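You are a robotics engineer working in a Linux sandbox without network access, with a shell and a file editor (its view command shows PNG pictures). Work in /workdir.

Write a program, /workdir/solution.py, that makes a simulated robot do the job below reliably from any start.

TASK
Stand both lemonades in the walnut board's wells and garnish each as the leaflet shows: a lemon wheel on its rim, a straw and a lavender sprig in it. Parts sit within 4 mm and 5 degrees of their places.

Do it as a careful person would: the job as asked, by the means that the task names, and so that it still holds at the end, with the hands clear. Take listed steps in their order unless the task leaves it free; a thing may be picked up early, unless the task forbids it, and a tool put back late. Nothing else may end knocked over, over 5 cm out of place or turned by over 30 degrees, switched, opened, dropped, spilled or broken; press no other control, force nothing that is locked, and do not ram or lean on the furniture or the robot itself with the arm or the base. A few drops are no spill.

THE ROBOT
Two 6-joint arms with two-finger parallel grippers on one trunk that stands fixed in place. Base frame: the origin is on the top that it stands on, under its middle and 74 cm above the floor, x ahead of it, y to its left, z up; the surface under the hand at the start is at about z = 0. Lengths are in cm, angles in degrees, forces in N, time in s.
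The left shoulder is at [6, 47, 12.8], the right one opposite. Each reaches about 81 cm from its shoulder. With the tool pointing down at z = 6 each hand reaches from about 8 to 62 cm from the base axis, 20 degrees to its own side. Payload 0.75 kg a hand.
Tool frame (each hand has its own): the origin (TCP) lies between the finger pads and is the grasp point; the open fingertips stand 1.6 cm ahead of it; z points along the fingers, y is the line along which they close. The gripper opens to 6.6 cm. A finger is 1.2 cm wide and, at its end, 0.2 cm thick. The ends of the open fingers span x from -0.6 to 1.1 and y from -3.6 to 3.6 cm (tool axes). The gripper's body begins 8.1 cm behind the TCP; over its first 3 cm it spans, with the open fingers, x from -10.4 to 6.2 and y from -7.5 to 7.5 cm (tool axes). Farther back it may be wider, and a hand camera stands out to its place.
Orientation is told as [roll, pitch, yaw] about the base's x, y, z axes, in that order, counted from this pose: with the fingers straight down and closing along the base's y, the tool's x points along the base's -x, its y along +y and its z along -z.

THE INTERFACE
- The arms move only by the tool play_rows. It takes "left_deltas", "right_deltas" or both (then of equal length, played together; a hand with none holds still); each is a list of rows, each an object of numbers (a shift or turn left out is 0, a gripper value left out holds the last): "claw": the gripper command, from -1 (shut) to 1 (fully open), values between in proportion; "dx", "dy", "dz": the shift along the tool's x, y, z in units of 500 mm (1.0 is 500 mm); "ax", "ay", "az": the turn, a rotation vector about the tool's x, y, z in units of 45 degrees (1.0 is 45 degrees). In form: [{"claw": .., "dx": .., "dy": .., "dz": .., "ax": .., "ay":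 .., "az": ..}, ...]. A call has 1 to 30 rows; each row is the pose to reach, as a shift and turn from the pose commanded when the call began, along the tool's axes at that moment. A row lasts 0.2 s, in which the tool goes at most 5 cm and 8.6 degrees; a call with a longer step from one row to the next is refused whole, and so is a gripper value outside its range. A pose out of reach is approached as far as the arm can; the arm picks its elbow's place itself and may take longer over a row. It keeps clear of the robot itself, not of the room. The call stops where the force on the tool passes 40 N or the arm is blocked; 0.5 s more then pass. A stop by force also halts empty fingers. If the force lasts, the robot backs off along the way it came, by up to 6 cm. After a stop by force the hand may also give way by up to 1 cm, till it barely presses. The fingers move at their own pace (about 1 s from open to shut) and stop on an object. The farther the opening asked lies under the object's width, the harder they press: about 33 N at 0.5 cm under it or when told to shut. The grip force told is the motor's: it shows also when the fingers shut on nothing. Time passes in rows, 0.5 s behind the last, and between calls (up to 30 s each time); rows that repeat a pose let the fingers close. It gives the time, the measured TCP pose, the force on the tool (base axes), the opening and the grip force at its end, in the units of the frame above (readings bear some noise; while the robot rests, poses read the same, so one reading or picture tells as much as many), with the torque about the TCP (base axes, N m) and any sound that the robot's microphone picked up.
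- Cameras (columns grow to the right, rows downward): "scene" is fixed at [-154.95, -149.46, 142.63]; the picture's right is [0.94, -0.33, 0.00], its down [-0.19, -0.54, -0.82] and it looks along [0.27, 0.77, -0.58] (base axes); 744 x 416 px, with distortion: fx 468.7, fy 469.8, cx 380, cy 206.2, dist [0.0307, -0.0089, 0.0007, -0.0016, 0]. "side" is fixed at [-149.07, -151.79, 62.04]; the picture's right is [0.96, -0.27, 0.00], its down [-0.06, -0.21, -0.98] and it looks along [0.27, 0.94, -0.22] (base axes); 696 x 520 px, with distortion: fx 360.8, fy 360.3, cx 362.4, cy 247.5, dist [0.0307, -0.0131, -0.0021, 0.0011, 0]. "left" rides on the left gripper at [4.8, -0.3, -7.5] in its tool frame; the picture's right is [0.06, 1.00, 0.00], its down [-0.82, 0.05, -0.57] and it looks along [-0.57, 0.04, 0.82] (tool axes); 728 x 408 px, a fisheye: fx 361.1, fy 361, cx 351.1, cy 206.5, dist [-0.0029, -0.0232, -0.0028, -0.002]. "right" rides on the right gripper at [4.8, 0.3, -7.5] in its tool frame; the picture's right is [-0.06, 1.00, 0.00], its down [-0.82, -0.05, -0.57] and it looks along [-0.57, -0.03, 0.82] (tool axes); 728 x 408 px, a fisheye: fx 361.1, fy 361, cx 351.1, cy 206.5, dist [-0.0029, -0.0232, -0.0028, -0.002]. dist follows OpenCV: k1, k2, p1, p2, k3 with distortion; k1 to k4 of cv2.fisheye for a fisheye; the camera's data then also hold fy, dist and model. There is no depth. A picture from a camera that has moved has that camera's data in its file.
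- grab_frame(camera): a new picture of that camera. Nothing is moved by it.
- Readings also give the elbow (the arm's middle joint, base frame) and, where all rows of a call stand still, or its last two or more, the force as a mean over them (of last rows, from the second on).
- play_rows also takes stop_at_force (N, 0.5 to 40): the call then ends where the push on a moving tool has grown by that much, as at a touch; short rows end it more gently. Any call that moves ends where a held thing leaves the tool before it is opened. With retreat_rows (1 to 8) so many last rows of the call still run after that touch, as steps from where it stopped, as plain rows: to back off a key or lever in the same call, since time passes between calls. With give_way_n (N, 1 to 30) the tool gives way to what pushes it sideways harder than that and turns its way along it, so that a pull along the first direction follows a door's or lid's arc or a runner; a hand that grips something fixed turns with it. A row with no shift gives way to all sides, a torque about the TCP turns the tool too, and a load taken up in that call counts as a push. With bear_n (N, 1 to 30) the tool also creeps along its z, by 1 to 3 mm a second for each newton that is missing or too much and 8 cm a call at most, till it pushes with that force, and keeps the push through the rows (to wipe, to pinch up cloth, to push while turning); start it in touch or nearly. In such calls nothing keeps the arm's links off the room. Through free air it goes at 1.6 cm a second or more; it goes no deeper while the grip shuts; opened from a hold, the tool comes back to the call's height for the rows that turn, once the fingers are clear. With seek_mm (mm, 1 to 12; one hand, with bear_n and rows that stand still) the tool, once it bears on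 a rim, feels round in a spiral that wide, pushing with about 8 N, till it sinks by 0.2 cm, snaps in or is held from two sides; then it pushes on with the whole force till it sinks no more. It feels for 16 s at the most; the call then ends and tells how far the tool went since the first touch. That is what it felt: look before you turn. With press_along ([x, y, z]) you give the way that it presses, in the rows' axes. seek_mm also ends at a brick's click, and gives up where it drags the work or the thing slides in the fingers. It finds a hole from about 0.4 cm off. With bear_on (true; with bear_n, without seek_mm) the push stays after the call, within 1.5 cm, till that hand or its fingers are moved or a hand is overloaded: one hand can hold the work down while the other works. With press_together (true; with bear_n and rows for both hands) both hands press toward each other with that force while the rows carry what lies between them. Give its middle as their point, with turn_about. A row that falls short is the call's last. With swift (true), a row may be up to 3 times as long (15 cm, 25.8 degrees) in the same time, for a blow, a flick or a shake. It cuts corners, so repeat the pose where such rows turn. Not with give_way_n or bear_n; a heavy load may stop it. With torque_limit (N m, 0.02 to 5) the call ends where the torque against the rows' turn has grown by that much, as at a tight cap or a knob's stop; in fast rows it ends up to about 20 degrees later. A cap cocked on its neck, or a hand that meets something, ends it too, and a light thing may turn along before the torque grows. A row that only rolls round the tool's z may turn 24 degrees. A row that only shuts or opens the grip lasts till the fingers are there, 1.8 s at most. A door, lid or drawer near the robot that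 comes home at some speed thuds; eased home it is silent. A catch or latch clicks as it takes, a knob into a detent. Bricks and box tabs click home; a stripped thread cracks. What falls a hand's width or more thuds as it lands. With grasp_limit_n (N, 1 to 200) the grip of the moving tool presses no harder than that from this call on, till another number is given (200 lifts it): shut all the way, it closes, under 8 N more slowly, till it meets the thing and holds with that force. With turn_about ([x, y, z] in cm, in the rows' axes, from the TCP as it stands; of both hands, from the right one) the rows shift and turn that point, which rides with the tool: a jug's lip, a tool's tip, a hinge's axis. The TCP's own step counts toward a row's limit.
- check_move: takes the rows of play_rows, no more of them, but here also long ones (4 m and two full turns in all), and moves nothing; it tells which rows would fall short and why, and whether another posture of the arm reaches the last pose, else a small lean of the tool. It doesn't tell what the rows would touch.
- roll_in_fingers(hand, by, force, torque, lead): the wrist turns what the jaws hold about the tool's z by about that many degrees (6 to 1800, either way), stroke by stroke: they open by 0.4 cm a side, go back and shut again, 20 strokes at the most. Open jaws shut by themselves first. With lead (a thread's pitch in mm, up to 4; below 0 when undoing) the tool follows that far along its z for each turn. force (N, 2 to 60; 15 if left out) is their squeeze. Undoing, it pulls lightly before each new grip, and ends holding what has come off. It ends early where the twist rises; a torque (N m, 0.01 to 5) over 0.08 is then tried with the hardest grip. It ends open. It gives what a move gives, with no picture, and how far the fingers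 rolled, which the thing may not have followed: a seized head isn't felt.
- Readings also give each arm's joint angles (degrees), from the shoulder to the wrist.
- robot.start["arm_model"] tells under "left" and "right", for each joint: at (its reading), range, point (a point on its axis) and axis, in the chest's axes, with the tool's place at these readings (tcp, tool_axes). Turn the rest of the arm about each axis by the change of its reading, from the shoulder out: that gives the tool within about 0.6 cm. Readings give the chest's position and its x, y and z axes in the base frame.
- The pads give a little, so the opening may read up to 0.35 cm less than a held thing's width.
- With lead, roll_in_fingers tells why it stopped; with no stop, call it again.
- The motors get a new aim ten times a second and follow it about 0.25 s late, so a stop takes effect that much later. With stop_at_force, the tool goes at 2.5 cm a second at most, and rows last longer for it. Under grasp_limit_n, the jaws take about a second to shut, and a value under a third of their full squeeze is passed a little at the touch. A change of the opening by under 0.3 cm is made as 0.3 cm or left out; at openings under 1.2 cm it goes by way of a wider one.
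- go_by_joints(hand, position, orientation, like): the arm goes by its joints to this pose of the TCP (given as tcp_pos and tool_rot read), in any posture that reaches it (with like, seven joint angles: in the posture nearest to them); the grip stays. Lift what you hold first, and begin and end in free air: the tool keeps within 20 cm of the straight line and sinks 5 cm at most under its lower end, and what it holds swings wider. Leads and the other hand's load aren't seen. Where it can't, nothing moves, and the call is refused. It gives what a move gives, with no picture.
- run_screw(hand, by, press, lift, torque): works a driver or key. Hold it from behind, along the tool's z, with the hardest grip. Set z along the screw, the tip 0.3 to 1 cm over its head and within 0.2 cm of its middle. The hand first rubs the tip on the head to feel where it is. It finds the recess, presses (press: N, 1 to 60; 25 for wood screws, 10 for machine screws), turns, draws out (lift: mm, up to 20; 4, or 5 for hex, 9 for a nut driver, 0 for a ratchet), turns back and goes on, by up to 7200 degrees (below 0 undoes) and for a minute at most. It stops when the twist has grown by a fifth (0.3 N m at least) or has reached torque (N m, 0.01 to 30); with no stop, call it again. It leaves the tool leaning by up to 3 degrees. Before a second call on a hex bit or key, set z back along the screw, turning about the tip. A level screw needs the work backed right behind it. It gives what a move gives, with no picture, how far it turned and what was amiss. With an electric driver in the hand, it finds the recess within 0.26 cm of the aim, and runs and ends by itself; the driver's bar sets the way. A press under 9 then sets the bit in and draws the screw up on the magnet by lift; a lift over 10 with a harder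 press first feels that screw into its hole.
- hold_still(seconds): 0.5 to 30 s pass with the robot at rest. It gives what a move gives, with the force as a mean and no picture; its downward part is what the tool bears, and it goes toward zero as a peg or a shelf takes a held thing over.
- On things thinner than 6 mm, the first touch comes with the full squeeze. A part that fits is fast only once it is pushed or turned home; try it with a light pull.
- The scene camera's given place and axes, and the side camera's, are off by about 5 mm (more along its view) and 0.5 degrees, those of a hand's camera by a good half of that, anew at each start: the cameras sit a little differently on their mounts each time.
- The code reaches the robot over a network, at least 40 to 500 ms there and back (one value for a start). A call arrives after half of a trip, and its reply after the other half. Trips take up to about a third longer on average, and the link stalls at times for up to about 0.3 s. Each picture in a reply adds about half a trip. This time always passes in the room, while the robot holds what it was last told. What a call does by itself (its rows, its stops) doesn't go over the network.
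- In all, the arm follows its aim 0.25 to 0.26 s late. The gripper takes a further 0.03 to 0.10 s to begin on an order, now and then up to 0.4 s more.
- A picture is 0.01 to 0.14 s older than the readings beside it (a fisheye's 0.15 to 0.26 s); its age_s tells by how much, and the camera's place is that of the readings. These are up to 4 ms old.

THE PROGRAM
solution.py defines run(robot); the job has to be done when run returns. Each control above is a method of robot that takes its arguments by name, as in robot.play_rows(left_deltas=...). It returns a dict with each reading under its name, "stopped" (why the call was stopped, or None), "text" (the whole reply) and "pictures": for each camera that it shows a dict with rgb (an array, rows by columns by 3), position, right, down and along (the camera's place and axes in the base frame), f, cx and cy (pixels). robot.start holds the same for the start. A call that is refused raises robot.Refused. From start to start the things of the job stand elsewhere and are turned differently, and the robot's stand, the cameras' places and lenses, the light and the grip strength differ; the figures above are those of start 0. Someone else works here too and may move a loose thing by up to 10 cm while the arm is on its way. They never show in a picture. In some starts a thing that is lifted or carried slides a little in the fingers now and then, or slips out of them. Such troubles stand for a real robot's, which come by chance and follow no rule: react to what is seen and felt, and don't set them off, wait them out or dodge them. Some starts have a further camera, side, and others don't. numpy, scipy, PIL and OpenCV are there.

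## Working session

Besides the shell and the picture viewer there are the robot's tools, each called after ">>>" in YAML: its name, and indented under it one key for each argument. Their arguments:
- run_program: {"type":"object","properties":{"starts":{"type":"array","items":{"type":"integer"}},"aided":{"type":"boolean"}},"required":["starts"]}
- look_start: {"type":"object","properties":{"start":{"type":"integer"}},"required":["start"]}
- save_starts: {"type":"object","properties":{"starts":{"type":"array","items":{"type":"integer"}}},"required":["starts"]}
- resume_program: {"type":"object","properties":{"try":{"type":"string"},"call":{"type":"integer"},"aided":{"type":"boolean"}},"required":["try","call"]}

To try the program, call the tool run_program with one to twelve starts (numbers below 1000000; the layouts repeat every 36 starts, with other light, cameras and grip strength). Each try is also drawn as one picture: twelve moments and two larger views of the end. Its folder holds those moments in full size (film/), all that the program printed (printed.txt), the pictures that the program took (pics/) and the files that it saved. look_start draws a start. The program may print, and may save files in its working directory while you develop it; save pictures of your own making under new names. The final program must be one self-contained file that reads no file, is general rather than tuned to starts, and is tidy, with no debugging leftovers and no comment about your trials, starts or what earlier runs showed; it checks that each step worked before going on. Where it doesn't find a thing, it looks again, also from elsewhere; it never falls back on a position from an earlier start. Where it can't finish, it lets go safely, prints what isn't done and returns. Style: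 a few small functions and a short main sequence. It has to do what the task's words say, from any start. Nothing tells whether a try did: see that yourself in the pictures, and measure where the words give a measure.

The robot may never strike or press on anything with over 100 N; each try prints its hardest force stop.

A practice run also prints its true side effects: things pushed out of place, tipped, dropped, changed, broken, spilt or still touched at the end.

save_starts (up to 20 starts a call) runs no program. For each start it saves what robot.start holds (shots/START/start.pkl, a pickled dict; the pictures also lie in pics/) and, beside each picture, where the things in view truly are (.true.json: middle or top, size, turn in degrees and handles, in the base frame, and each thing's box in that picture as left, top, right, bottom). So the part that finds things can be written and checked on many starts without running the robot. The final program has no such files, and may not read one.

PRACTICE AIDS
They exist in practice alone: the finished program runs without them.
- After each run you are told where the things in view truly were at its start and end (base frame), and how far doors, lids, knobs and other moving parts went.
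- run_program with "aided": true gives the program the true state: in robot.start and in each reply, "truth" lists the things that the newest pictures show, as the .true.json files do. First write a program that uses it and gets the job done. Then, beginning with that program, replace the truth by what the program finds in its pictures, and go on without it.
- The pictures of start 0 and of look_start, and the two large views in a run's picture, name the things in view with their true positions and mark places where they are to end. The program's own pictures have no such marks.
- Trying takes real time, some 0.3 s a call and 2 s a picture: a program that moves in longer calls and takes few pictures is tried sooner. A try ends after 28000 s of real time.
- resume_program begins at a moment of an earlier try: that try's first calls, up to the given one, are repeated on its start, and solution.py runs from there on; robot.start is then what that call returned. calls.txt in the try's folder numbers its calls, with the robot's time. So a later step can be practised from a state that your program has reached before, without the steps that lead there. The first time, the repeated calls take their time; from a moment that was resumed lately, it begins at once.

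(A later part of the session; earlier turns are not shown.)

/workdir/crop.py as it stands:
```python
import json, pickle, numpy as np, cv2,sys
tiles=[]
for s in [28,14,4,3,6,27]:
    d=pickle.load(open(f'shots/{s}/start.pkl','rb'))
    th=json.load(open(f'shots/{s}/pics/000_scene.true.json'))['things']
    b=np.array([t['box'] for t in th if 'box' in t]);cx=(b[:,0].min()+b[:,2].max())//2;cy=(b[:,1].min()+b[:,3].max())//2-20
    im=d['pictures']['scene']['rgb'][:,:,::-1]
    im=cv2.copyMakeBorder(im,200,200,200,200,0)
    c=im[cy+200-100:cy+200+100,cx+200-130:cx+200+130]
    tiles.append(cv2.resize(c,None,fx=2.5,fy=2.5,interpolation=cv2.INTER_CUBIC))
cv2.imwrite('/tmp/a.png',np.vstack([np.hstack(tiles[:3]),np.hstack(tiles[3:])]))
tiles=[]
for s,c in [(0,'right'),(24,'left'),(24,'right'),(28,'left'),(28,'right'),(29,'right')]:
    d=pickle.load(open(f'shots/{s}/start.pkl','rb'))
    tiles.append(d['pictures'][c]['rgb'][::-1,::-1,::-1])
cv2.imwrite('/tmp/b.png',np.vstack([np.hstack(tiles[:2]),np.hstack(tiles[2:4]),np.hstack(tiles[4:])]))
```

View /tmp/a.png

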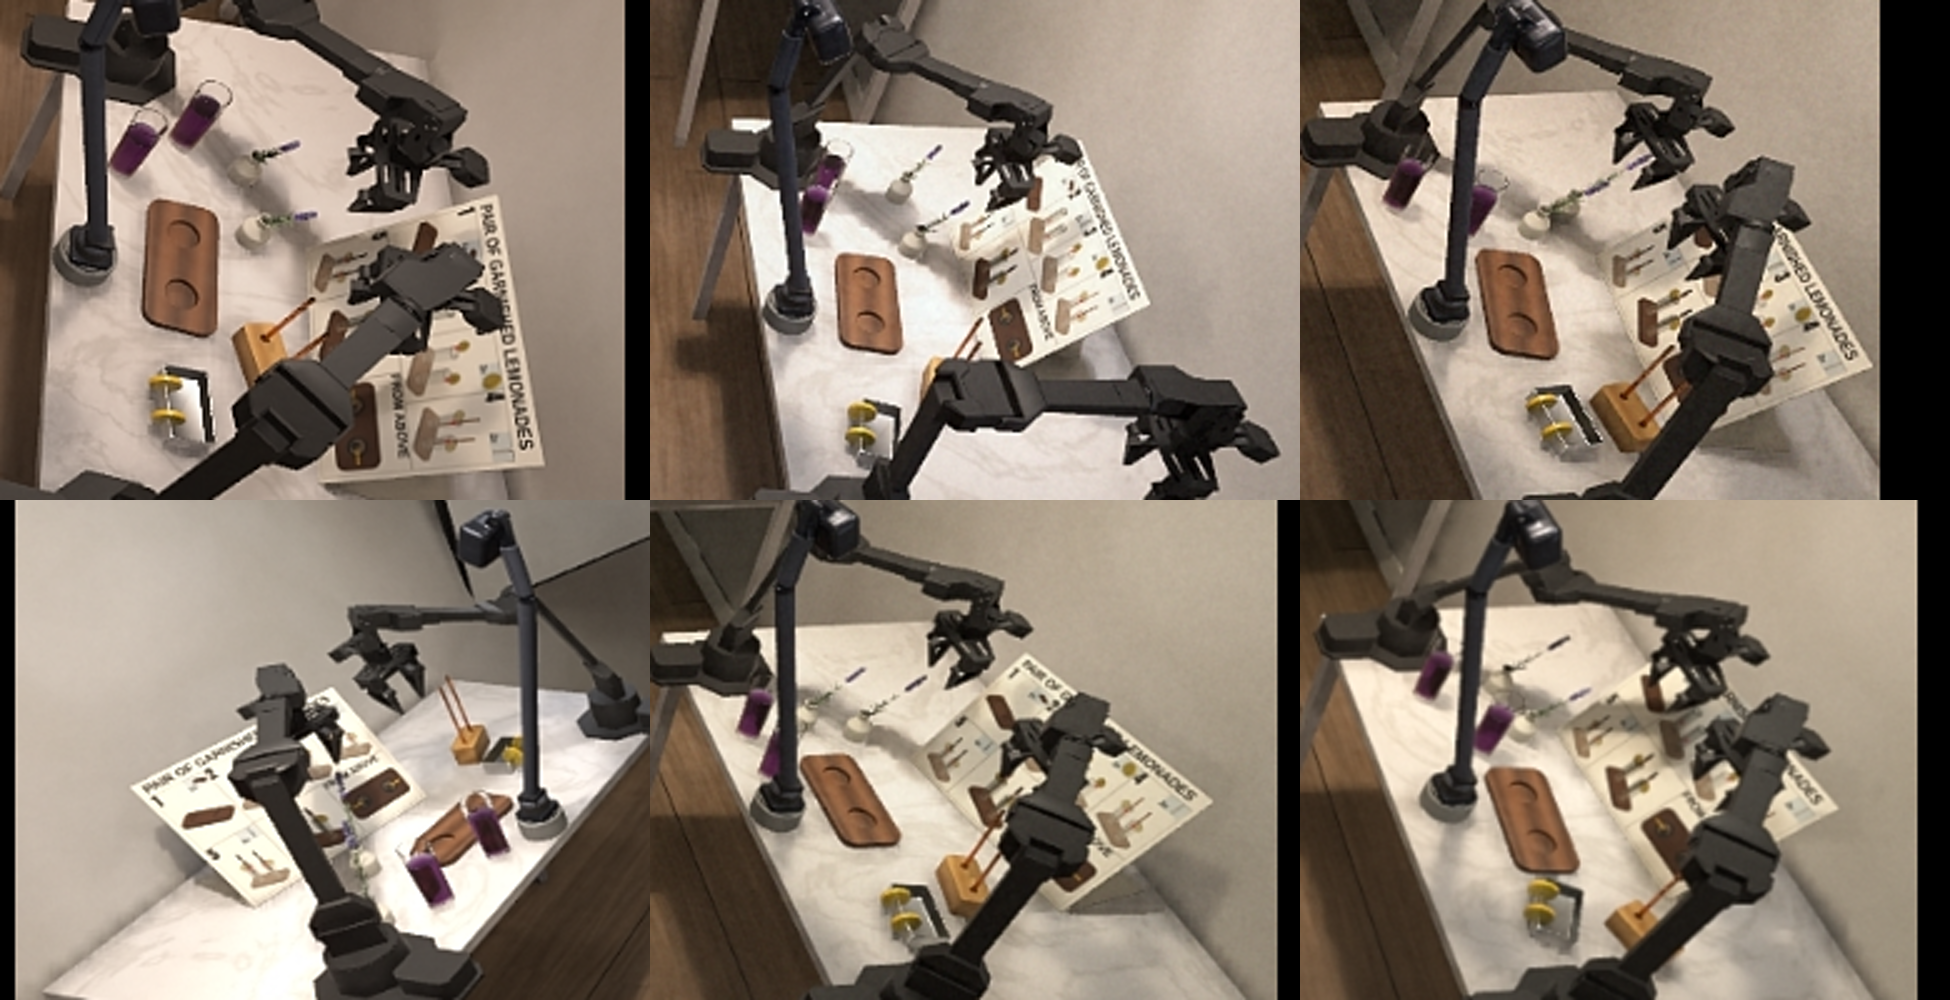

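View /tmp/b.png

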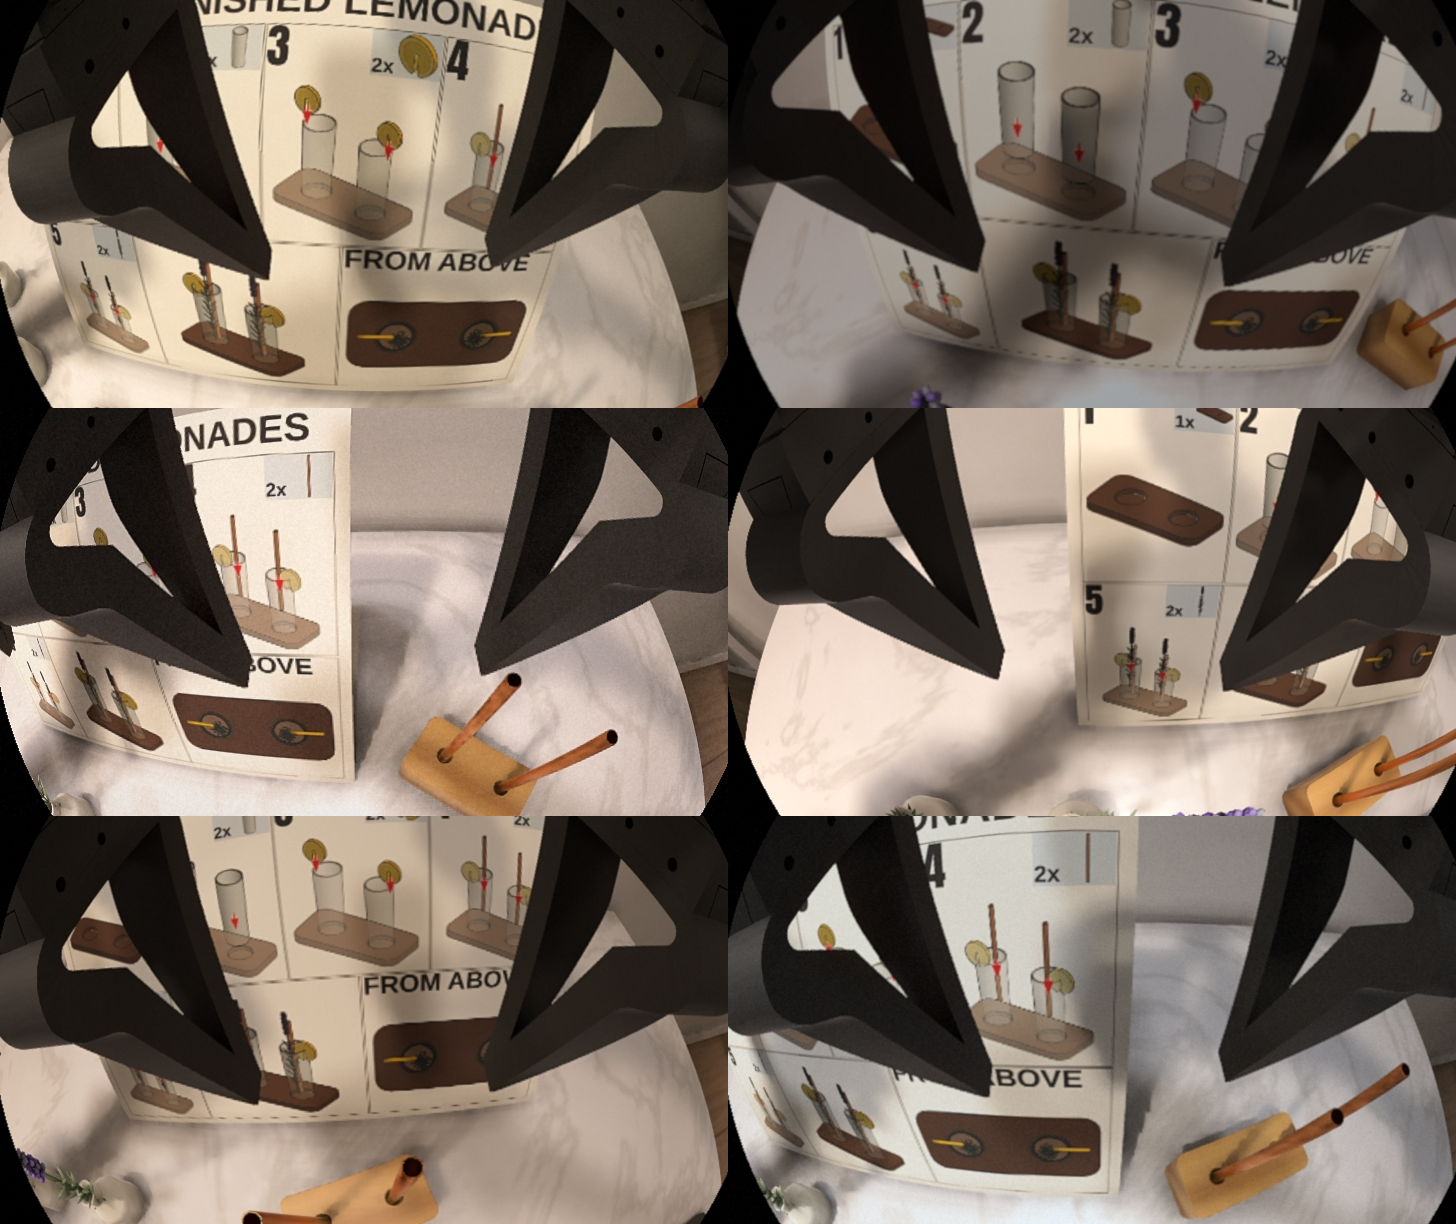

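```bash
cd /workdir; cat > crop2.py <<'EOF'
import json, pickle, numpy as np, cv2,sys
def rect(p,dirpx,f=1100,W=900,H=600):
    # virtual pinhole toward the pixel
    K=np.array([[p['f'],0,p['cx']],[0,p['fy'],p['cy']],[0,0,1]])
    u=cv2.fisheye.undistortPoints(np.array([[dirpx]],float),K,np.array(p['dist']))[0,0]
    z=np.array([*u,1]);z/=np.linalg.norm(z);x=np.cross([0,1,0],z);x/=np.linalg.norm(x);y=np.cross(z,x)
    R=np.array([-x,-y,z])
    m1,m2=cv2.fisheye.initUndistortRectifyMap(K,np.array(p['dist']),R,np.array([[f,0,W/2],[0,f,H/2],[0,0,1]]),(W,H),cv2.CV_32FC1)
    return cv2.remap(p['rgb'][:,:,::-1],m1,m2,cv2.INTER_CUBIC)
L=lambda s,c:pickle.load(open(f'shots/{s}/start.pkl','rb'))['pictures'][c]
t=[rect(L(0,'right'),(295,75),1700),rect(L(0,'right'),(485,90),1700),rect(L(29,'right'),(450,85),1700),rect(L(24,'left'),(370,110),1700)]
cv2.imwrite('/tmp/a.png',np.vstack([np.hstack(t[:2]),np.hstack(t[2:])]))
EOF
python3 crop2.py
```

```text
(no output)
```

View /tmp/a.png

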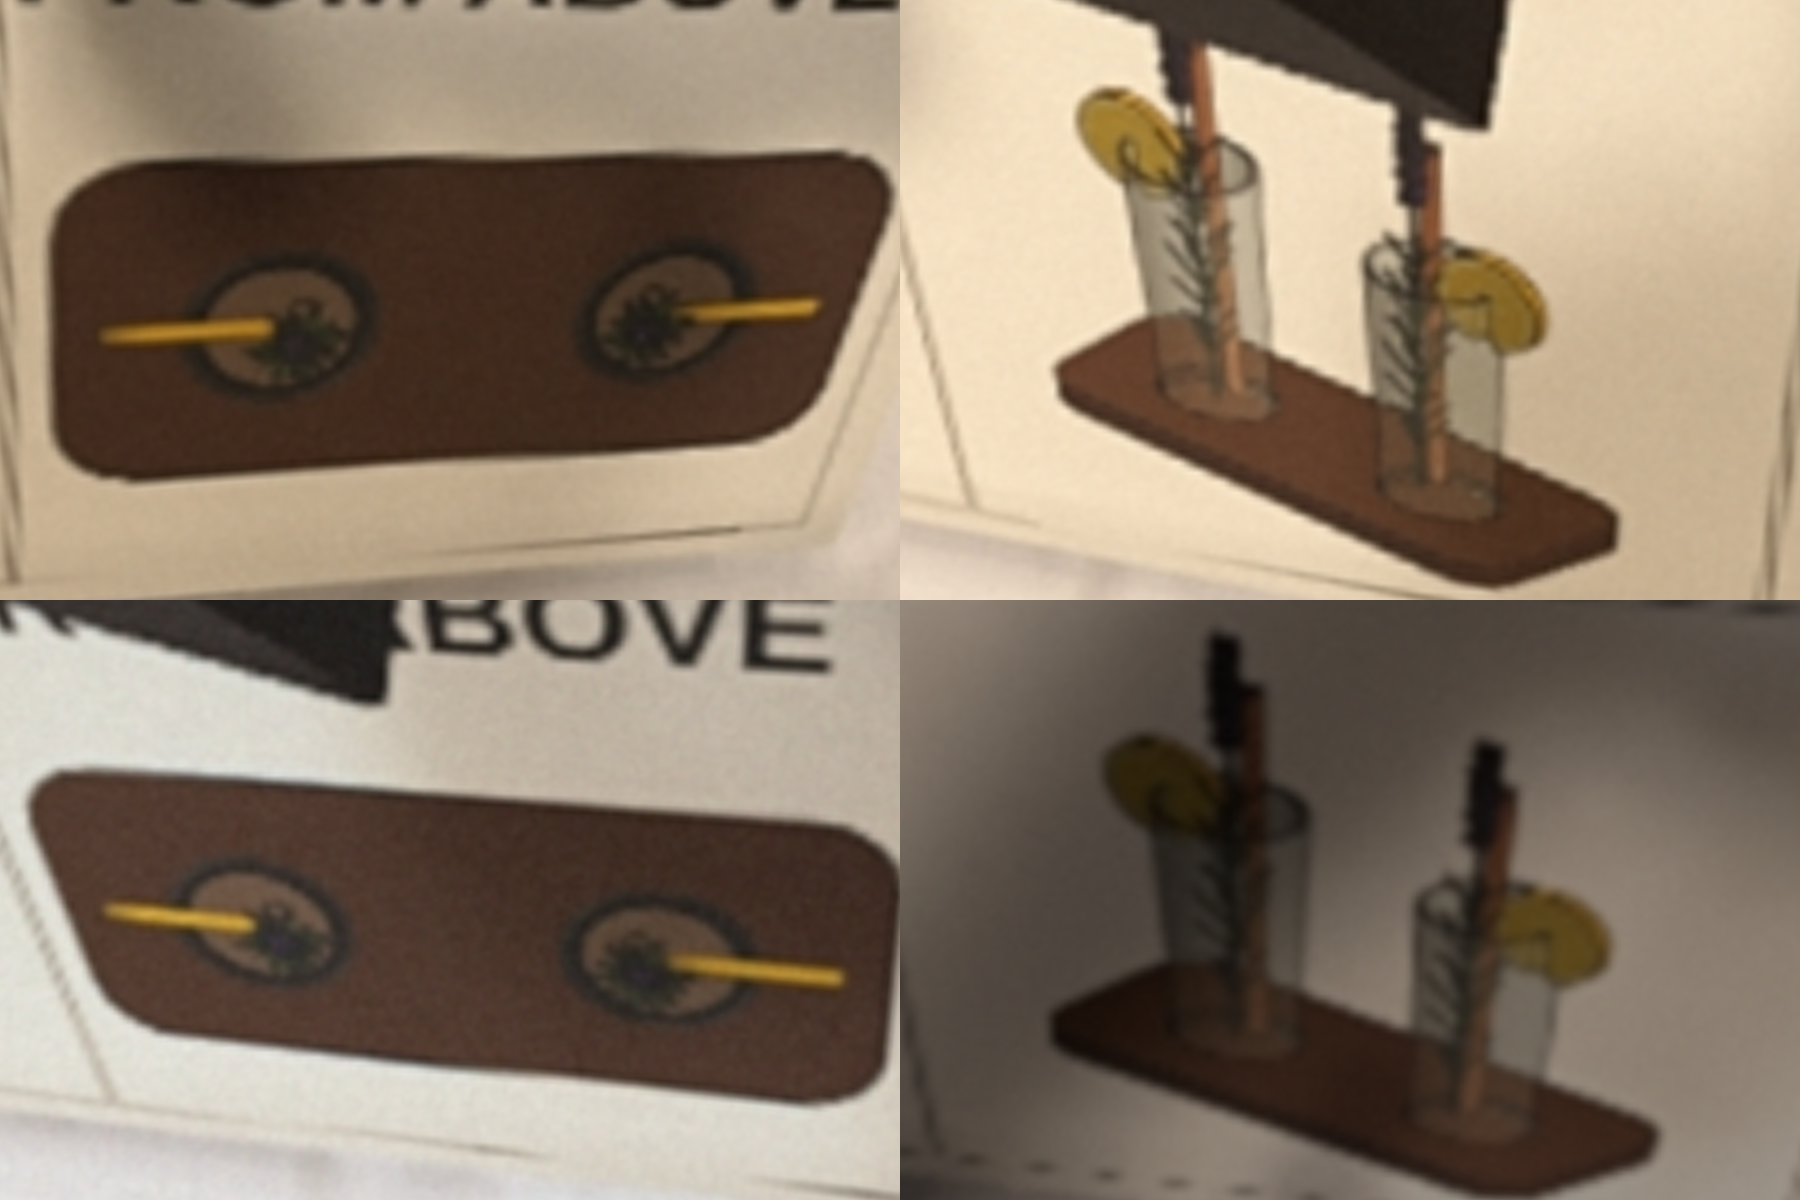

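>>> look_start:
  start: 28

```text
time_s: 0.0
left_tcp_pos: [34.2, 8.58, 24.24]
left_tool_rot: [0.8, 0.6, -0.3]
left_ft_force: [0.3, -0.6, 1.3]
left_wrist_torque: [0.01, -0.02, -0.02]
left_finger_gap: 6.59
left_gripper_force: 0.0
left_joint angles: [53.7, 27.0, 0.0, 48.7, 0.0, 105.3, 53.4]
left_elbow: [17.2, 31.7, 36.79]
right_tcp_pos: [32.39, -13.96, 24.3]
right_tool_rot: [-0.7, 0.6, 0.2]
right_ft_force: [-0.2, 1.2, 0.7]
right_wrist_torque: [-0.04, 0.02, 0.01]
right_finger_gap: 6.59
right_gripper_force: 0.1
right_joint angles: [51.3, 13.6, 0.0, 69.3, 0.0, 98.1, 51.1]
right_elbow: [14.0, -37.0, 40.61]
chest position: [-0.0, -0.0, 12.79]
chest axes: [[1.0, 0.0, 0.0], [0.0, 1.0, 0.0], [0.0, 0.0, 1.0]]
pictures: runs/003_start28/pics/000_scene.png, runs/003_start28/pics/000_right.png, runs/003_start28/pics/000_left.png, runs/003_start28/pics/000_side.png
```

View /workdir/runs/003_start28/pics/000_scene.png

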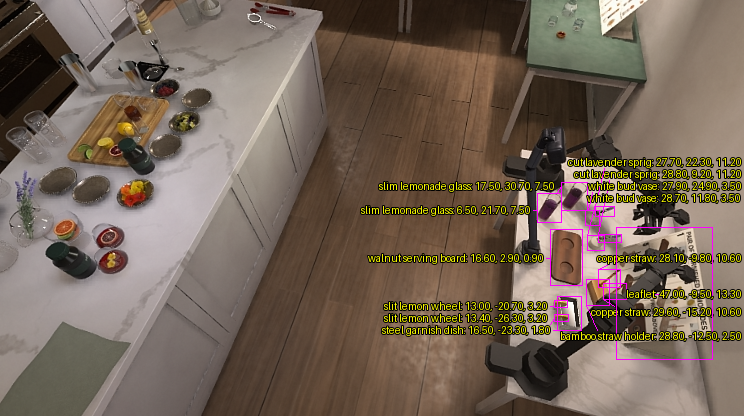

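```bash
mkdir -p /workdir/dev && cd /workdir && mv crop.py crop2.py tools_layout.py dev/ && cat > dev/base.py <<'EOF'
import numpy as np, cv2, pickle, time
from scipy.spatial.transform import Rotation as Rot

DOWN = np.diag([-1.0, 1.0, -1.0])
SIDE = {"left": 1, "right": -1}
def rot(axis, deg):
    return Rot.from_rotvec(np.radians(deg) * np.asarray(axis, float)).as_matrix()
X, Y, Z = np.eye(3)
def tool_R(rpy):
    return Rot.from_euler("xyz", rpy, degrees=True).as_matrix() @ DOWN
def to_rpy(R):
    return Rot.from_matrix(R @ DOWN).as_euler("xyz", degrees=True)
def rv(R):
    return np.degrees(Rot.from_matrix(R).as_rotvec())
def aim(yaw, pitch=0.0, roll=0.0):
    """fingers lean by pitch toward the heading yaw, then roll about the vertical-ish tool axis"""
    return rot(Z, yaw) @ rot(Y, -pitch) @ rot(Z, roll) @ DOWN
UP, FORE, HAND, KINK = 30.594, 30.0, 19.97, 11.31
def fk(hand, q):
    s = SIDE[hand]
    q1, q2, _, q4, q5, q6, q7 = q
    A = rot(Z, -s * q1)
    sh = np.array([6, 47 * s, 12.8])
    el = sh + A @ rot(Y, q2 + KINK) @ Z * UP
    F = A @ rot(Y, q2 + q4)
    wr = el + F @ Z * FORE
    R = F @ rot(Z, -s * q5) @ rot(Y, q6) @ rot(Z, -s * q7)
    return wr + R @ Z * HAND, R, el, wr
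def ik(hand, p, R):
    s = SIDE[hand]
    w = p - R[:, 2] * HAND - np.array([6, 47 * s, 12.8])
    d = np.linalg.norm(w)
    if d > UP + FORE - 0.3: return None
    az = np.degrees(np.arctan2(w[1], w[0]))
    lean = np.degrees(np.arctan2(np.hypot(w[0], w[1]), w[2]))
    a = np.degrees(np.arccos((UP**2 + d * d - FORE**2) / (2 * UP * d)))
    b = np.degrees(np.arccos((FORE**2 + d * d - UP**2) / (2 * FORE * d)))
    q2 = lean - a - KINK
    q4 = lean + b - q2
    F = rot(Z, az) @ rot(Y, q2 + q4)
    e = Rot.from_matrix(F.T @ R).as_euler("ZYZ", degrees=True)
    return np.array([-s * az, q2, 0, q4, -s * e[0], e[1], -s * e[2]])
EOF
cat > dev/t_fk.py <<'EOF'
from base import *
for s in range(0,36,5):
    d=pickle.load(open(f'../shots/{s}/start.pkl','rb'))
    for h in SIDE:
        q=d['arm_model'][h]['at']
        p,R,el,wr=fk(h,q)
        print(s,h,np.round(p-d[h+'_tcp_pos'],2),np.round(rv(R.T@tool_R(d[h+'_tool_rot'])),2),np.round(ik(h,p,R)-q,3))
        c=d['pictures'][h]; Rt=tool_R(d[h+'_tool_rot'])
        print('    ',np.round(Rt.T@(c['position']-d[h+'_tcp_pos']),2),np.round(Rt.T@c['right'],3),np.round(Rt.T@c['along'],3),c['cx'],c['cy'],c['dist'])
EOF
cd dev; python3 t_fk.py
```

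```text
0 left [ 0.02 -0.05 -0.01] [ 0.02 -0.07 -0.04] [ 0.  0.  0.  0. -0.  0.  0.]
     [ 4.69 -0.43 -7.5 ] [0.06  0.998 0.001] [-0.573  0.034  0.819] 351.1 206.5 [-0.0029 -0.0232 -0.0028 -0.002 ]
0 right [ 0.03  0.01 -0.01] [ 0.02 -0.05  0.03] [ 0.  0.  0.  0.  0.  0. -0.]
     [ 4.69  0.28 -7.48] [-0.06   0.998  0.001] [-0.574 -0.035  0.818] 351.1 206.5 [-0.0029 -0.0232 -0.0028 -0.002 ]
5 left [ 0.03 -0.05 -0.02] [-0.04 -0.05 -0.05] [ 0. -0.  0.  0. -0. -0. -0.]
     [ 4.65 -0.41 -7.48] [0.061 0.998 0.001] [-0.574  0.034  0.818] 351.1 206.5 [-0.0029 -0.0232 -0.0028 -0.002 ]
5 right [0.02 0.03 0.01] [ 0.04 -0.06  0.06] [ 0.  0.  0. -0.  0.  0.  0.]
     [ 4.68  0.28 -7.48] [-0.058  0.998 -0.   ] [-0.574 -0.033  0.818] 351.1 206.5 [-0.0029 -0.0232 -0.0028 -0.002 ]
10 left [ 0.03 -0.02  0.  ] [ 0.03 -0.02 -0.1 ] [ 0.  0.  0.  0.  0. -0.  0.]
     [ 4.72 -0.43 -7.52] [0.058 0.998 0.001] [-0.574  0.033  0.818] 351.1 206.5 [-0.0029 -0.0232 -0.0028 -0.002 ]
10 right [ 0.03  0.04 -0.01] [-0.02 -0.04  0.  ] [-0.  0.  0. -0. -0.  0. -0.]
     [ 4.68  0.28 -7.47] [-0.061  0.998  0.002] [-0.574 -0.036  0.818] 351.1 206.5 [-0.0029 -0.0232 -0.0028 -0.002 ]
15 left [ 0.04 -0.02  0.01] [-0.01 -0.01 -0.01] [-0.  0.  0. -0. -0. -0. -0.]
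     [ 4.65 -0.2  -7.5 ] [0.061 0.998 0.001] [-0.575  0.034  0.818] 351.1 206.5 [-0.0029 -0.0232 -0.0028 -0.002 ]
15 right [ 0.04 -0.   -0.  ] [-0.   -0.05  0.01] [-0. -0.  0.  0. -0. -0. -0.]
     [ 4.75  0.35 -7.45] [-0.06   0.998  0.001] [-0.574 -0.035  0.818] 351.1 206.5 [-0.0029 -0.0232 -0.0028 -0.002 ]
20 left [ 0.   -0.03 -0.03] [ 0.02 -0.09 -0.07] [ 0.  0.  0. -0.  0.  0.  0.]
     [ 4.79 -0.1  -7.49] [0.06  0.998 0.   ] [-0.573  0.034  0.819] 351.1 206.5 [-0.0029 -0.0232 -0.0028 -0.002 ]
20 right [ 0.02 -0.    0.  ] [-0.04 -0.03  0.01] [ 0.  0.  0.  0. -0. -0. -0.]
     [ 4.83  0.28 -7.46] [-0.06   0.998  0.001] [-0.574 -0.036  0.818] 351.1 206.5 [-0.0029 -0.0232 -0.0028 -0.002 ]
25 left [ 0.01 -0.04 -0.01] [-0.   -0.05 -0.01] [ 0. -0.  0.  0. -0.  0.  0.]
     [ 4.87 -0.42 -7.47] [0.061 0.998 0.   ] [-0.575  0.035  0.818] 351.1 206.5 [-0.0029 -0.0232 -0.0028 -0.002 ]
25 right [0.05 0.   0.  ] [-0.05 -0.04  0.  ] [-0.  0.  0. -0. -0. -0. -0.]
     [ 4.71  0.24 -7.46] [-0.06   0.998  0.001] [-0.575 -0.036  0.818] 351.1 206.5 [-0.0029 -0.0232 -0.0028 -0.002 ]
30 left [ 0.02 -0.04 -0.02] [-0.02 -0.09 -0.04] [-0. -0.  0. -0.  0.  0.  0.]
     [ 4.58 -0.37 -7.47] [ 0.06   0.998 -0.001] [-0.574  0.036  0.818] 351.1 206.5 [-0.0029 -0.0232 -0.0028 -0.002 ]
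30 right [0.02 0.03 0.  ] [-0.01 -0.    0.08] [ 0. -0.  0.  0.  0. -0.  0.]
     [ 4.73  0.32 -7.48] [-0.059  0.998 -0.002] [-0.575 -0.032  0.817] 351.1 206.5 [-0.0029 -0.0232 -0.0028 -0.002 ]
35 left [ 0.01 -0.06 -0.03] [-0.04 -0.02 -0.06] [ 0.  0.  0.  0.  0. -0.  0.]
     [ 4.8  -0.09 -7.49] [0.059 0.998 0.   ] [-0.575  0.034  0.817] 351.1 206.5 [-0.0029 -0.0232 -0.0028 -0.002 ]
35 right [0.02 0.02 0.  ] [-0.02 -0.05  0.06] [ 0.  0.  0. -0.  0.  0. -0.]
     [ 4.82  0.31 -7.45] [-0.06   0.998 -0.   ] [-0.574 -0.034  0.818] 351.1 206.5 [-0.0029 -0.0232 -0.0028 -0.002 ]
```

```bash
cd /workdir/dev && cat > ex1.py <<'EOF'
LOG=[]
class Arms:
    def __init__(s, robot):
        s.r=robot; s.last=robot.start
        s.cmd={h:s.pose(h) for h in SIDE}
        LOG.append(('start',robot.start,None))
    def pose(s,h):
        return np.array(s.last[h+'_tcp_pos'],float), tool_R(s.last[h+'_tool_rot'])
    def go(s, goals, claw=None, step=3.0, turn=7.0, **kw):
        while True:
            n=1
            for h,(p,R) in goals.items():
                p0,R0=s.cmd[h]
                n=max(n,int(np.ceil(max(np.linalg.norm(p-p0)/step,np.linalg.norm(rv(R0.T@R))/turn))))
            m=min(n,30); args={}
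            for h,(p,R) in goals.items():
                p0,R0=s.cmd[h]
                d=R0.T@(p-p0)/50; a=rv(R0.T@R)/45
                rows=[dict(zip(('dx','dy','dz','ax','ay','az'),map(float,np.r_[d,a]*(i+1)/n))) for i in range(m)]
                if claw is not None:
                    for r in rows: r['claw']=claw
                args[h+'_deltas']=rows
                s.cmd[h]=(p0+(p-p0)*m/n, R0@Rot.from_rotvec(np.radians(a*45*m/n)).as_matrix())
            t=s.last['time_s']
            s.last=s.r.play_rows(**args,**kw)
            LOG.append(('move',s.last,dict(s.cmd)))
            for h in goals:
                p,R=s.pose(h)
                print(h,'rows',m,'dt %.1f'%(s.last['time_s']-t),'cmd',np.round(s.cmd[h][0],1),'err',np.round(p-s.cmd[h][0],2),np.round(rv(R@s.cmd[h][1].T),1),'F',s.last[h+'_ft_force'],s.last['stopped'],list(s.last['pictures']))
            if m==n: break
    def shot(s,h):
        r=s.r.grab_frame(camera=h)
        LOG.append(('shot',r,h,s.last))
        return r
def run(robot):
    A=Arms(robot)
    A.go({h:(np.r_[A.cmd[h][0][:2],33],A.cmd[h][1]) for h in SIDE})
    print(A.last['text'])
    poses=[((20,32,34),30,0,0),((14,36,34),80,0,0),((10,28,33),0,-10,0),((20,24,30),0,-25,0),((22,20,30),70,0,0),((25,14,30),70,-15,0),((20,24,36),70,25,120),((20,24,36),70,25,0),((18,26,30),70,0,90),((18,26,30),70,0,-90),((20,32,34),30,0,0)]
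    for p,yaw,pitch,roll in poses:
        g={h:(np.array(p)*[1,SIDE[h],1],aim(-SIDE[h]*yaw,pitch,-SIDE[h]*roll)) for h in SIDE}
        print('ik',np.round(ik('left',*g['left']),0))
        A.go(g)
        for h in SIDE: r=A.shot(h)
    print(r['text'], list(r))
    A.shot('scene')
    pickle.dump(LOG,open('log.pkl','wb'))
EOF
cat base.py ex1.py > ../solution.py; python3 - <<'EOF'
from base import *
poses=[((20,32,34),30,0,0),((14,36,34),80,0,0),((10,28,33),0,-10,0),((20,24,30),0,-25,0),((22,20,30),70,0,0),((25,14,30),70,-15,0),((20,24,36),70,25,120),((20,24,36),70,25,0),((18,26,30),70,0,90),((18,26,30),70,0,-90),((20,32,34),30,0,0)]
for p,yaw,pitch,roll in poses:
    print(np.round(ik('left',np.array(p),aim(-yaw,pitch,-roll))))
EOF
```

```text
[ 47. -25.   0.  93.   0. 112.  17.]
[ 54. -37.   0. 100.  -0. 117. -26.]
[ 69. -26.   0.  96.  10. 113.  72.]
[ 46.  -7.   0.  87.  20. 116.  52.]
[ 59.  -7.   0.  85.  -0. 103. -11.]
[ 61.  18.   0.  54.  -3. 124. -10.]
[  54.  -28.    0.   94.    7.   89. -135.]
[ 54. -28.   0.  94.   7.  89. -15.]
[  60.  -21.    0.   97.   -0.  103. -100.]
[ 60. -21.   0.  97.   0. 103.  80.]
[ 47. -25.   0.  93.   0. 112.  17.]
```

>>> run_program:
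  starts: [0]
  aided: true

```text
start 0: the program ran to its end; ended at 45 s after 35 calls; force stops 0; side effects: none; picture: runs/004_start0/film.png
truly, at the start (base frame, cm): walnut serving board middle [20.1, -0.5, 0.9], turned -94.0 degrees; slim lemonade glass middle [15.6, 18.7, 7.5], turned -124.0 degrees; slit lemon wheel middle [6.9, -22.1, 3.2], turned -32.0 degrees; copper straw middle [25.2, -22.7, 10.6], turned -79.0 degrees; cut lavender sprig middle [27.7, 19.5, 11.2], turned -91.0 degrees; slim lemonade glass middle [11.2, 33.9, 7.5], turned -74.0 degrees; slit lemon wheel middle [3.9, -26.8, 3.2], turned -32.0 degrees; copper straw middle [26.3, -28.1, 10.6], turned -79.0 degrees; cut lavender sprig middle [35.2, 28.8, 11.2], turned -111.0 degrees; leaflet middle [42.7, -6.6, 13.3], turned -89.0 degrees; white bud vase middle [27.1, 22.0, 3.5], turned -90.0 degrees; bamboo straw holder middle [25.7, -25.4, 2.5], turned -79.0 degrees; white bud vase middle [35.0, 31.4, 3.5], turned -109.0 degrees; steel garnish dish middle [8.2, -26.2, 1.8], turned -122.0 degrees
truly, at the end (base frame, cm): walnut serving board middle [20.1, -0.5, 0.9], turned -94.0 degrees; slim lemonade glass middle [15.6, 18.7, 7.5], turned -124.0 degrees; slit lemon wheel middle [6.9, -22.1, 3.2], turned -32.0 degrees; copper straw middle [25.2, -22.7, 10.6], turned -79.0 degrees; cut lavender sprig middle [27.7, 19.5, 11.2], turned -91.0 degrees; slim lemonade glass middle [11.2, 33.9, 7.5], turned -74.0 degrees; slit lemon wheel middle [3.9, -26.8, 3.2], turned -32.0 degrees; copper straw middle [26.3, -28.1, 10.6], turned -79.0 degrees; cut lavender sprig middle [35.2, 28.8, 11.2], turned -111.0 degrees; bamboo straw holder middle [25.7, -25.4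, 2.5], turned -79.0 degrees; white bud vase middle [27.1, 22.0, 3.5], turned -90.0 degrees; white bud vase middle [35.0, 31.4, 3.5], turned -109.0 degrees; steel garnish dish middle [8.2, -26.2, 1.8], turned -122.0 degrees; leaflet middle [42.7, -6.6, 13.3], turned -89.0 degrees
0, -1.2, 2.3] None []
right rows 8 dt 3.2 cmd [ 14. -36.  34.] err [ 0.   -0.09  0.16] [ 0.8 -0.6 -0.2] F [0.5, 1.2, 1.9] None []
ik [ 69. -26.   0.  96.  10. 113.  72.]
left rows 12 dt 3.9 cmd [10. 28. 33.] err [-0.11  0.36 -0.13] [ 0.2 -0.3 -0. ] F [-1.4, 2.0, -1.9] None []
right rows 12 dt 3.9 cmd [ 10. -28.  33.] err [-0.07 -0.41 -0.19] [-0.1 -0.6  0.2] F [-1.2, -2.3, -1.4] None []
ik [ 46.  -7.   0.  87.  20. 116.  52.]
left rows 4 dt 2.6 cmd [20. 24. 30.] err [-0.04  0.13  0.05] [ 0.  -0.4 -0. ] F [-2.3, 1.9, -2.7] None []
right rows 4 dt 2.6 cmd [ 20. -24.  30.] err [-0.09 -0.19  0.04] [ 0.5 -0.4 -0. ] F [-2.5, -1.4, -2.5] None []
ik [ 59.  -7.   0.  85.  -0. 103. -11.]
left rows 11 dt 3.7 cmd [22. 20. 30.] err [ 0.08 -0.13 -0.19] [0.6 0.5 0.3] F [2.0, -3.3, 2.8] None []
right rows 11 dt 3.7 cmd [ 22. -20.  30.] err [ 0.    0.06 -0.12] [-0.3  0.2 -0.3] F [1.7, 3.3, 3.6] None []
ik [ 61.  18.   0.  54.  -3. 124. -10.]
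left rows 3 dt 2.1 cmd [25. 14. 30.] err [-0.06  0.24  0.1 ] [-0.3 -0.3  0.2] F [-1.8, 4.9, -2.3] None []
right rows 3 dt 2.1 cmd [ 25. -14.  30.] err [-0.05 -0.06  0.18] [ 0.4 -0.4 -0.2] F [-2.1, -4.5, -3.1] None []
ik [  54.  -28.    0.   94.    7.   89. -135.]
left rows 18 dt 5.2 cmd [20. 24. 36.] err [ 0.02 -0.03 -0.02] [ 0.2 -0.4  0.2] F [0.6, -1.9, 2.7] None []
right rows 18 dt 5.2 cmd [ 20. -24.  36.] err [-0.1  -0.03  0.  ] [-0.1 -0.4 -0.1] F [0.5, 2.1, 1.6] None []
ik [ 54. -28.   0.  94.   7.  89. -15.]
left rows 18 dt 5.1 cmd [20. 24. 36.] err [-0.01  0.06 -0.03] [ 0.1 -0.2 -0.3] F [0.3, -0.2, 0.9] None []
right rows 18 dt 5.1 cmd [ 20. -24.  36.] err [-0.05 -0.08 -0.02] [ 0.1 -0.4  0.1] F [1.6, 2.0, 0.9] None []
ik [  60.  -21.    0.   97.   -0.  103. -100.]
left rows 14 dt 4.3 cmd [18. 26. 30.] err [ 0.03 -0.01  0.42] [-1.1 -0.5  0.1] F [1.3, -0.6, 1.8] None []
right rows 14 dt 4.3 cmd [ 18. -26.  30.] err [-0.02 -0.01  0.37] [ 1.2 -0.5 -0.5] F [-0.1, -0.6, 2.1] None []
ik [ 60. -21.   0.  97.   0. 103.  80.]
left rows 26 dt 6.8 cmd [18. 26. 30.] err [-0.09  0.05  0.15] [-0.4 -0.5 -0.3] F [0.6, -1.0, 1.0] None []
right rows 26 dt 6.8 cmd [ 18. -26.  30.] err [-0.08 -0.12  0.15] [ 0.6 -0.4  0.1] F [0.1, 0.2, 0.7] None []
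ik [ 47. -25.   0.  93.   0. 112.  17.]
left rows 8 dt 3.2 cmd [20. 32. 34.] err [ 0.04  0.01 -0.4 ] [0.1 0.2 0.2] F [1.1, -1.1, -1.6] None []
right rows 8 dt 3.2 cmd [ 20. -32.  34.] err [-0.01 -0.05 -0.33] [-0.1  0.2 -0.3] F [0.3, -0.7, -2.3] None []
taken ['stopped', 'text', 'taken', 'truth', 'pictures']
```

```bash
cd /workdir; ls runs/004_start0 runs/004_start0/pics | head -40; head -30 runs/004_start0/printed.txt; cat runs/004_start0/calls.txt | head -8
```

```text
runs/004_start0:
calls.txt
film
film.png
log.pkl
pics
printed.txt
solution.py

runs/004_start0/pics:
000_left.json
000_left.png
000_right.json
000_right.png
000_scene.json
000_scene.png
000_side.json
000_side.png
003_left.json
003_left.png
004_right.json
004_right.png
007_left.json
007_left.png
008_right.json
008_right.png
010_left.json
010_left.png
011_right.json
011_right.png
014_left.json
014_left.png
015_right.json
015_right.png
017_left.json
017_left.png
018_right.json
018_right.png
021_left.json
021_left.png
left rows 3 dt 1.3 cmd [31.1 16.7 33. ] err [-0.17  0.09  0.  ] [-0.1 -0.1  0. ] F [-3.0, 3.4, -3.7] None []
right rows 3 dt 1.3 cmd [ 32.7 -13.   33. ] err [-0.05 -0.26  0.27] [ 0.2 -0.1 -0.1] F [-3.7, -4.4, -3.6] None []
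time_s: 1.3
left_tcp_pos: [30.94, 16.75, 33.0]
left_tool_rot: [0.5, 0.4, -0.2]
left_ft_force: [-3.0, 3.4, -3.7]
left_wrist_torque: [-0.07, 0.0, 0.0]
left_finger_gap: 6.59
left_gripper_force: 0.1
left_joint angles: [50.5, 11.8, 0.0, 54.6, 0.1, 114.3, 50.2]
left_elbow: [13.59, 37.81, 41.0]
right_tcp_pos: [32.67, -13.22, 33.27]
right_tool_rot: [-0.4, 0.5, 0.2]
right_ft_force: [-3.7, -4.4, -3.6]
right_wrist_torque: [0.06, 0.0, 0.05]
right_finger_gap: 6.59
right_gripper_force: 0.1
right_joint angles: [51.6, 23.6, 0.0, 35.6, 0.2, 121.4, 51.6]
right_elbow: [16.81, -33.31, 37.91]
left joints allow a turn about the tool's z of: [220.0, -120.0]
right joints allow a turn about the tool's z of: [120.0, -220.0]
chest position: [-0.0, -0.01, 12.81]
chest axes: [[1.0, 0.0, 0.0], [0.0, 1.0, 0.0], [0.0, 0.0, 1.0]]
ik [ 47. -25.   0.  93.   0. 112.  17.]
left rows 8 dt 2.3 cmd [20. 32. 34.] err [ 0.27 -0.15  0.14] [-0.4 -0.2  0.3] F [0.7, -2.0, 2.5] None []
right rows 8 dt 2.3 cmd [ 20. -32.  34.] err [0.16 0.15 0.08] [ 0.5 -0.3 -0.3] F [1.5, 0.7, 1.9] None []
ik [ 54. -37.   0. 100.  -0. 117. -26.]
left rows 8 dt 3.2 cmd [14. 36. 34.] err [0.11 0.11 0.21] [-0.4 -0.5  0.4] F [0.0, -1.2, 2.3] None []
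right rows 8 dt 3.2 cmd [ 14. -36.  34.] err [ 0.   -0.09  0.16] [ 0.8 -0.6 -0.2] F [0.5, 1.2, 1.9] None []
ik [ 69. -26.   0.  96.  10. 113.  72.]
1 1.3 s play_rows
2 3.6 s play_rows
3 3.9 s grab_frame
4 4.3 s grab_frame
5 6.8 s play_rows
6 7.0 s grab_frame
7 7.4 s grab_frame
8 10.7 s play_rows
```

```bash
cd /workdir/dev; cat > sheet.py <<'EOF'
import sys,glob,cv2,numpy as np
def sheet(files,out,cols=3,scale=1.0,flip=True):
    t=[]
    for f in files:
        im=cv2.imread(f) if isinstance(f,str) else f
        if isinstance(f,str):
            if flip and ('left' in f or 'right' in f): im=im[::-1,::-1].copy()
            im=cv2.resize(im,(728,408))
            cv2.putText(im,f.split('/')[-1][:-4],(5,18),0,0.6,(0,255,0),2)
        if scale!=1: im=cv2.resize(im,None,fx=scale,fy=scale,interpolation=cv2.INTER_AREA)
        t.append(im)
    while len(t)%cols: t.append(t[0]*0)
    cv2.imwrite(out,np.vstack([np.hstack(t[i:i+cols]) for i in range(0,len(t),cols)]))
if __name__=='__main__':
    sheet(sys.argv[4:],sys.argv[1],int(sys.argv[2]),float(sys.argv[3]))
EOF
python3 sheet.py /tmp/a.png 2 1 $(ls ../runs/004_start0/pics/*_left.png | sed -n '2,9p'); python3 sheet.py /tmp/b.png 2 1 $(ls ../runs/004_start0/pics/*_right.png | sed -n '2,9p')
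```

```text
(no output)
```

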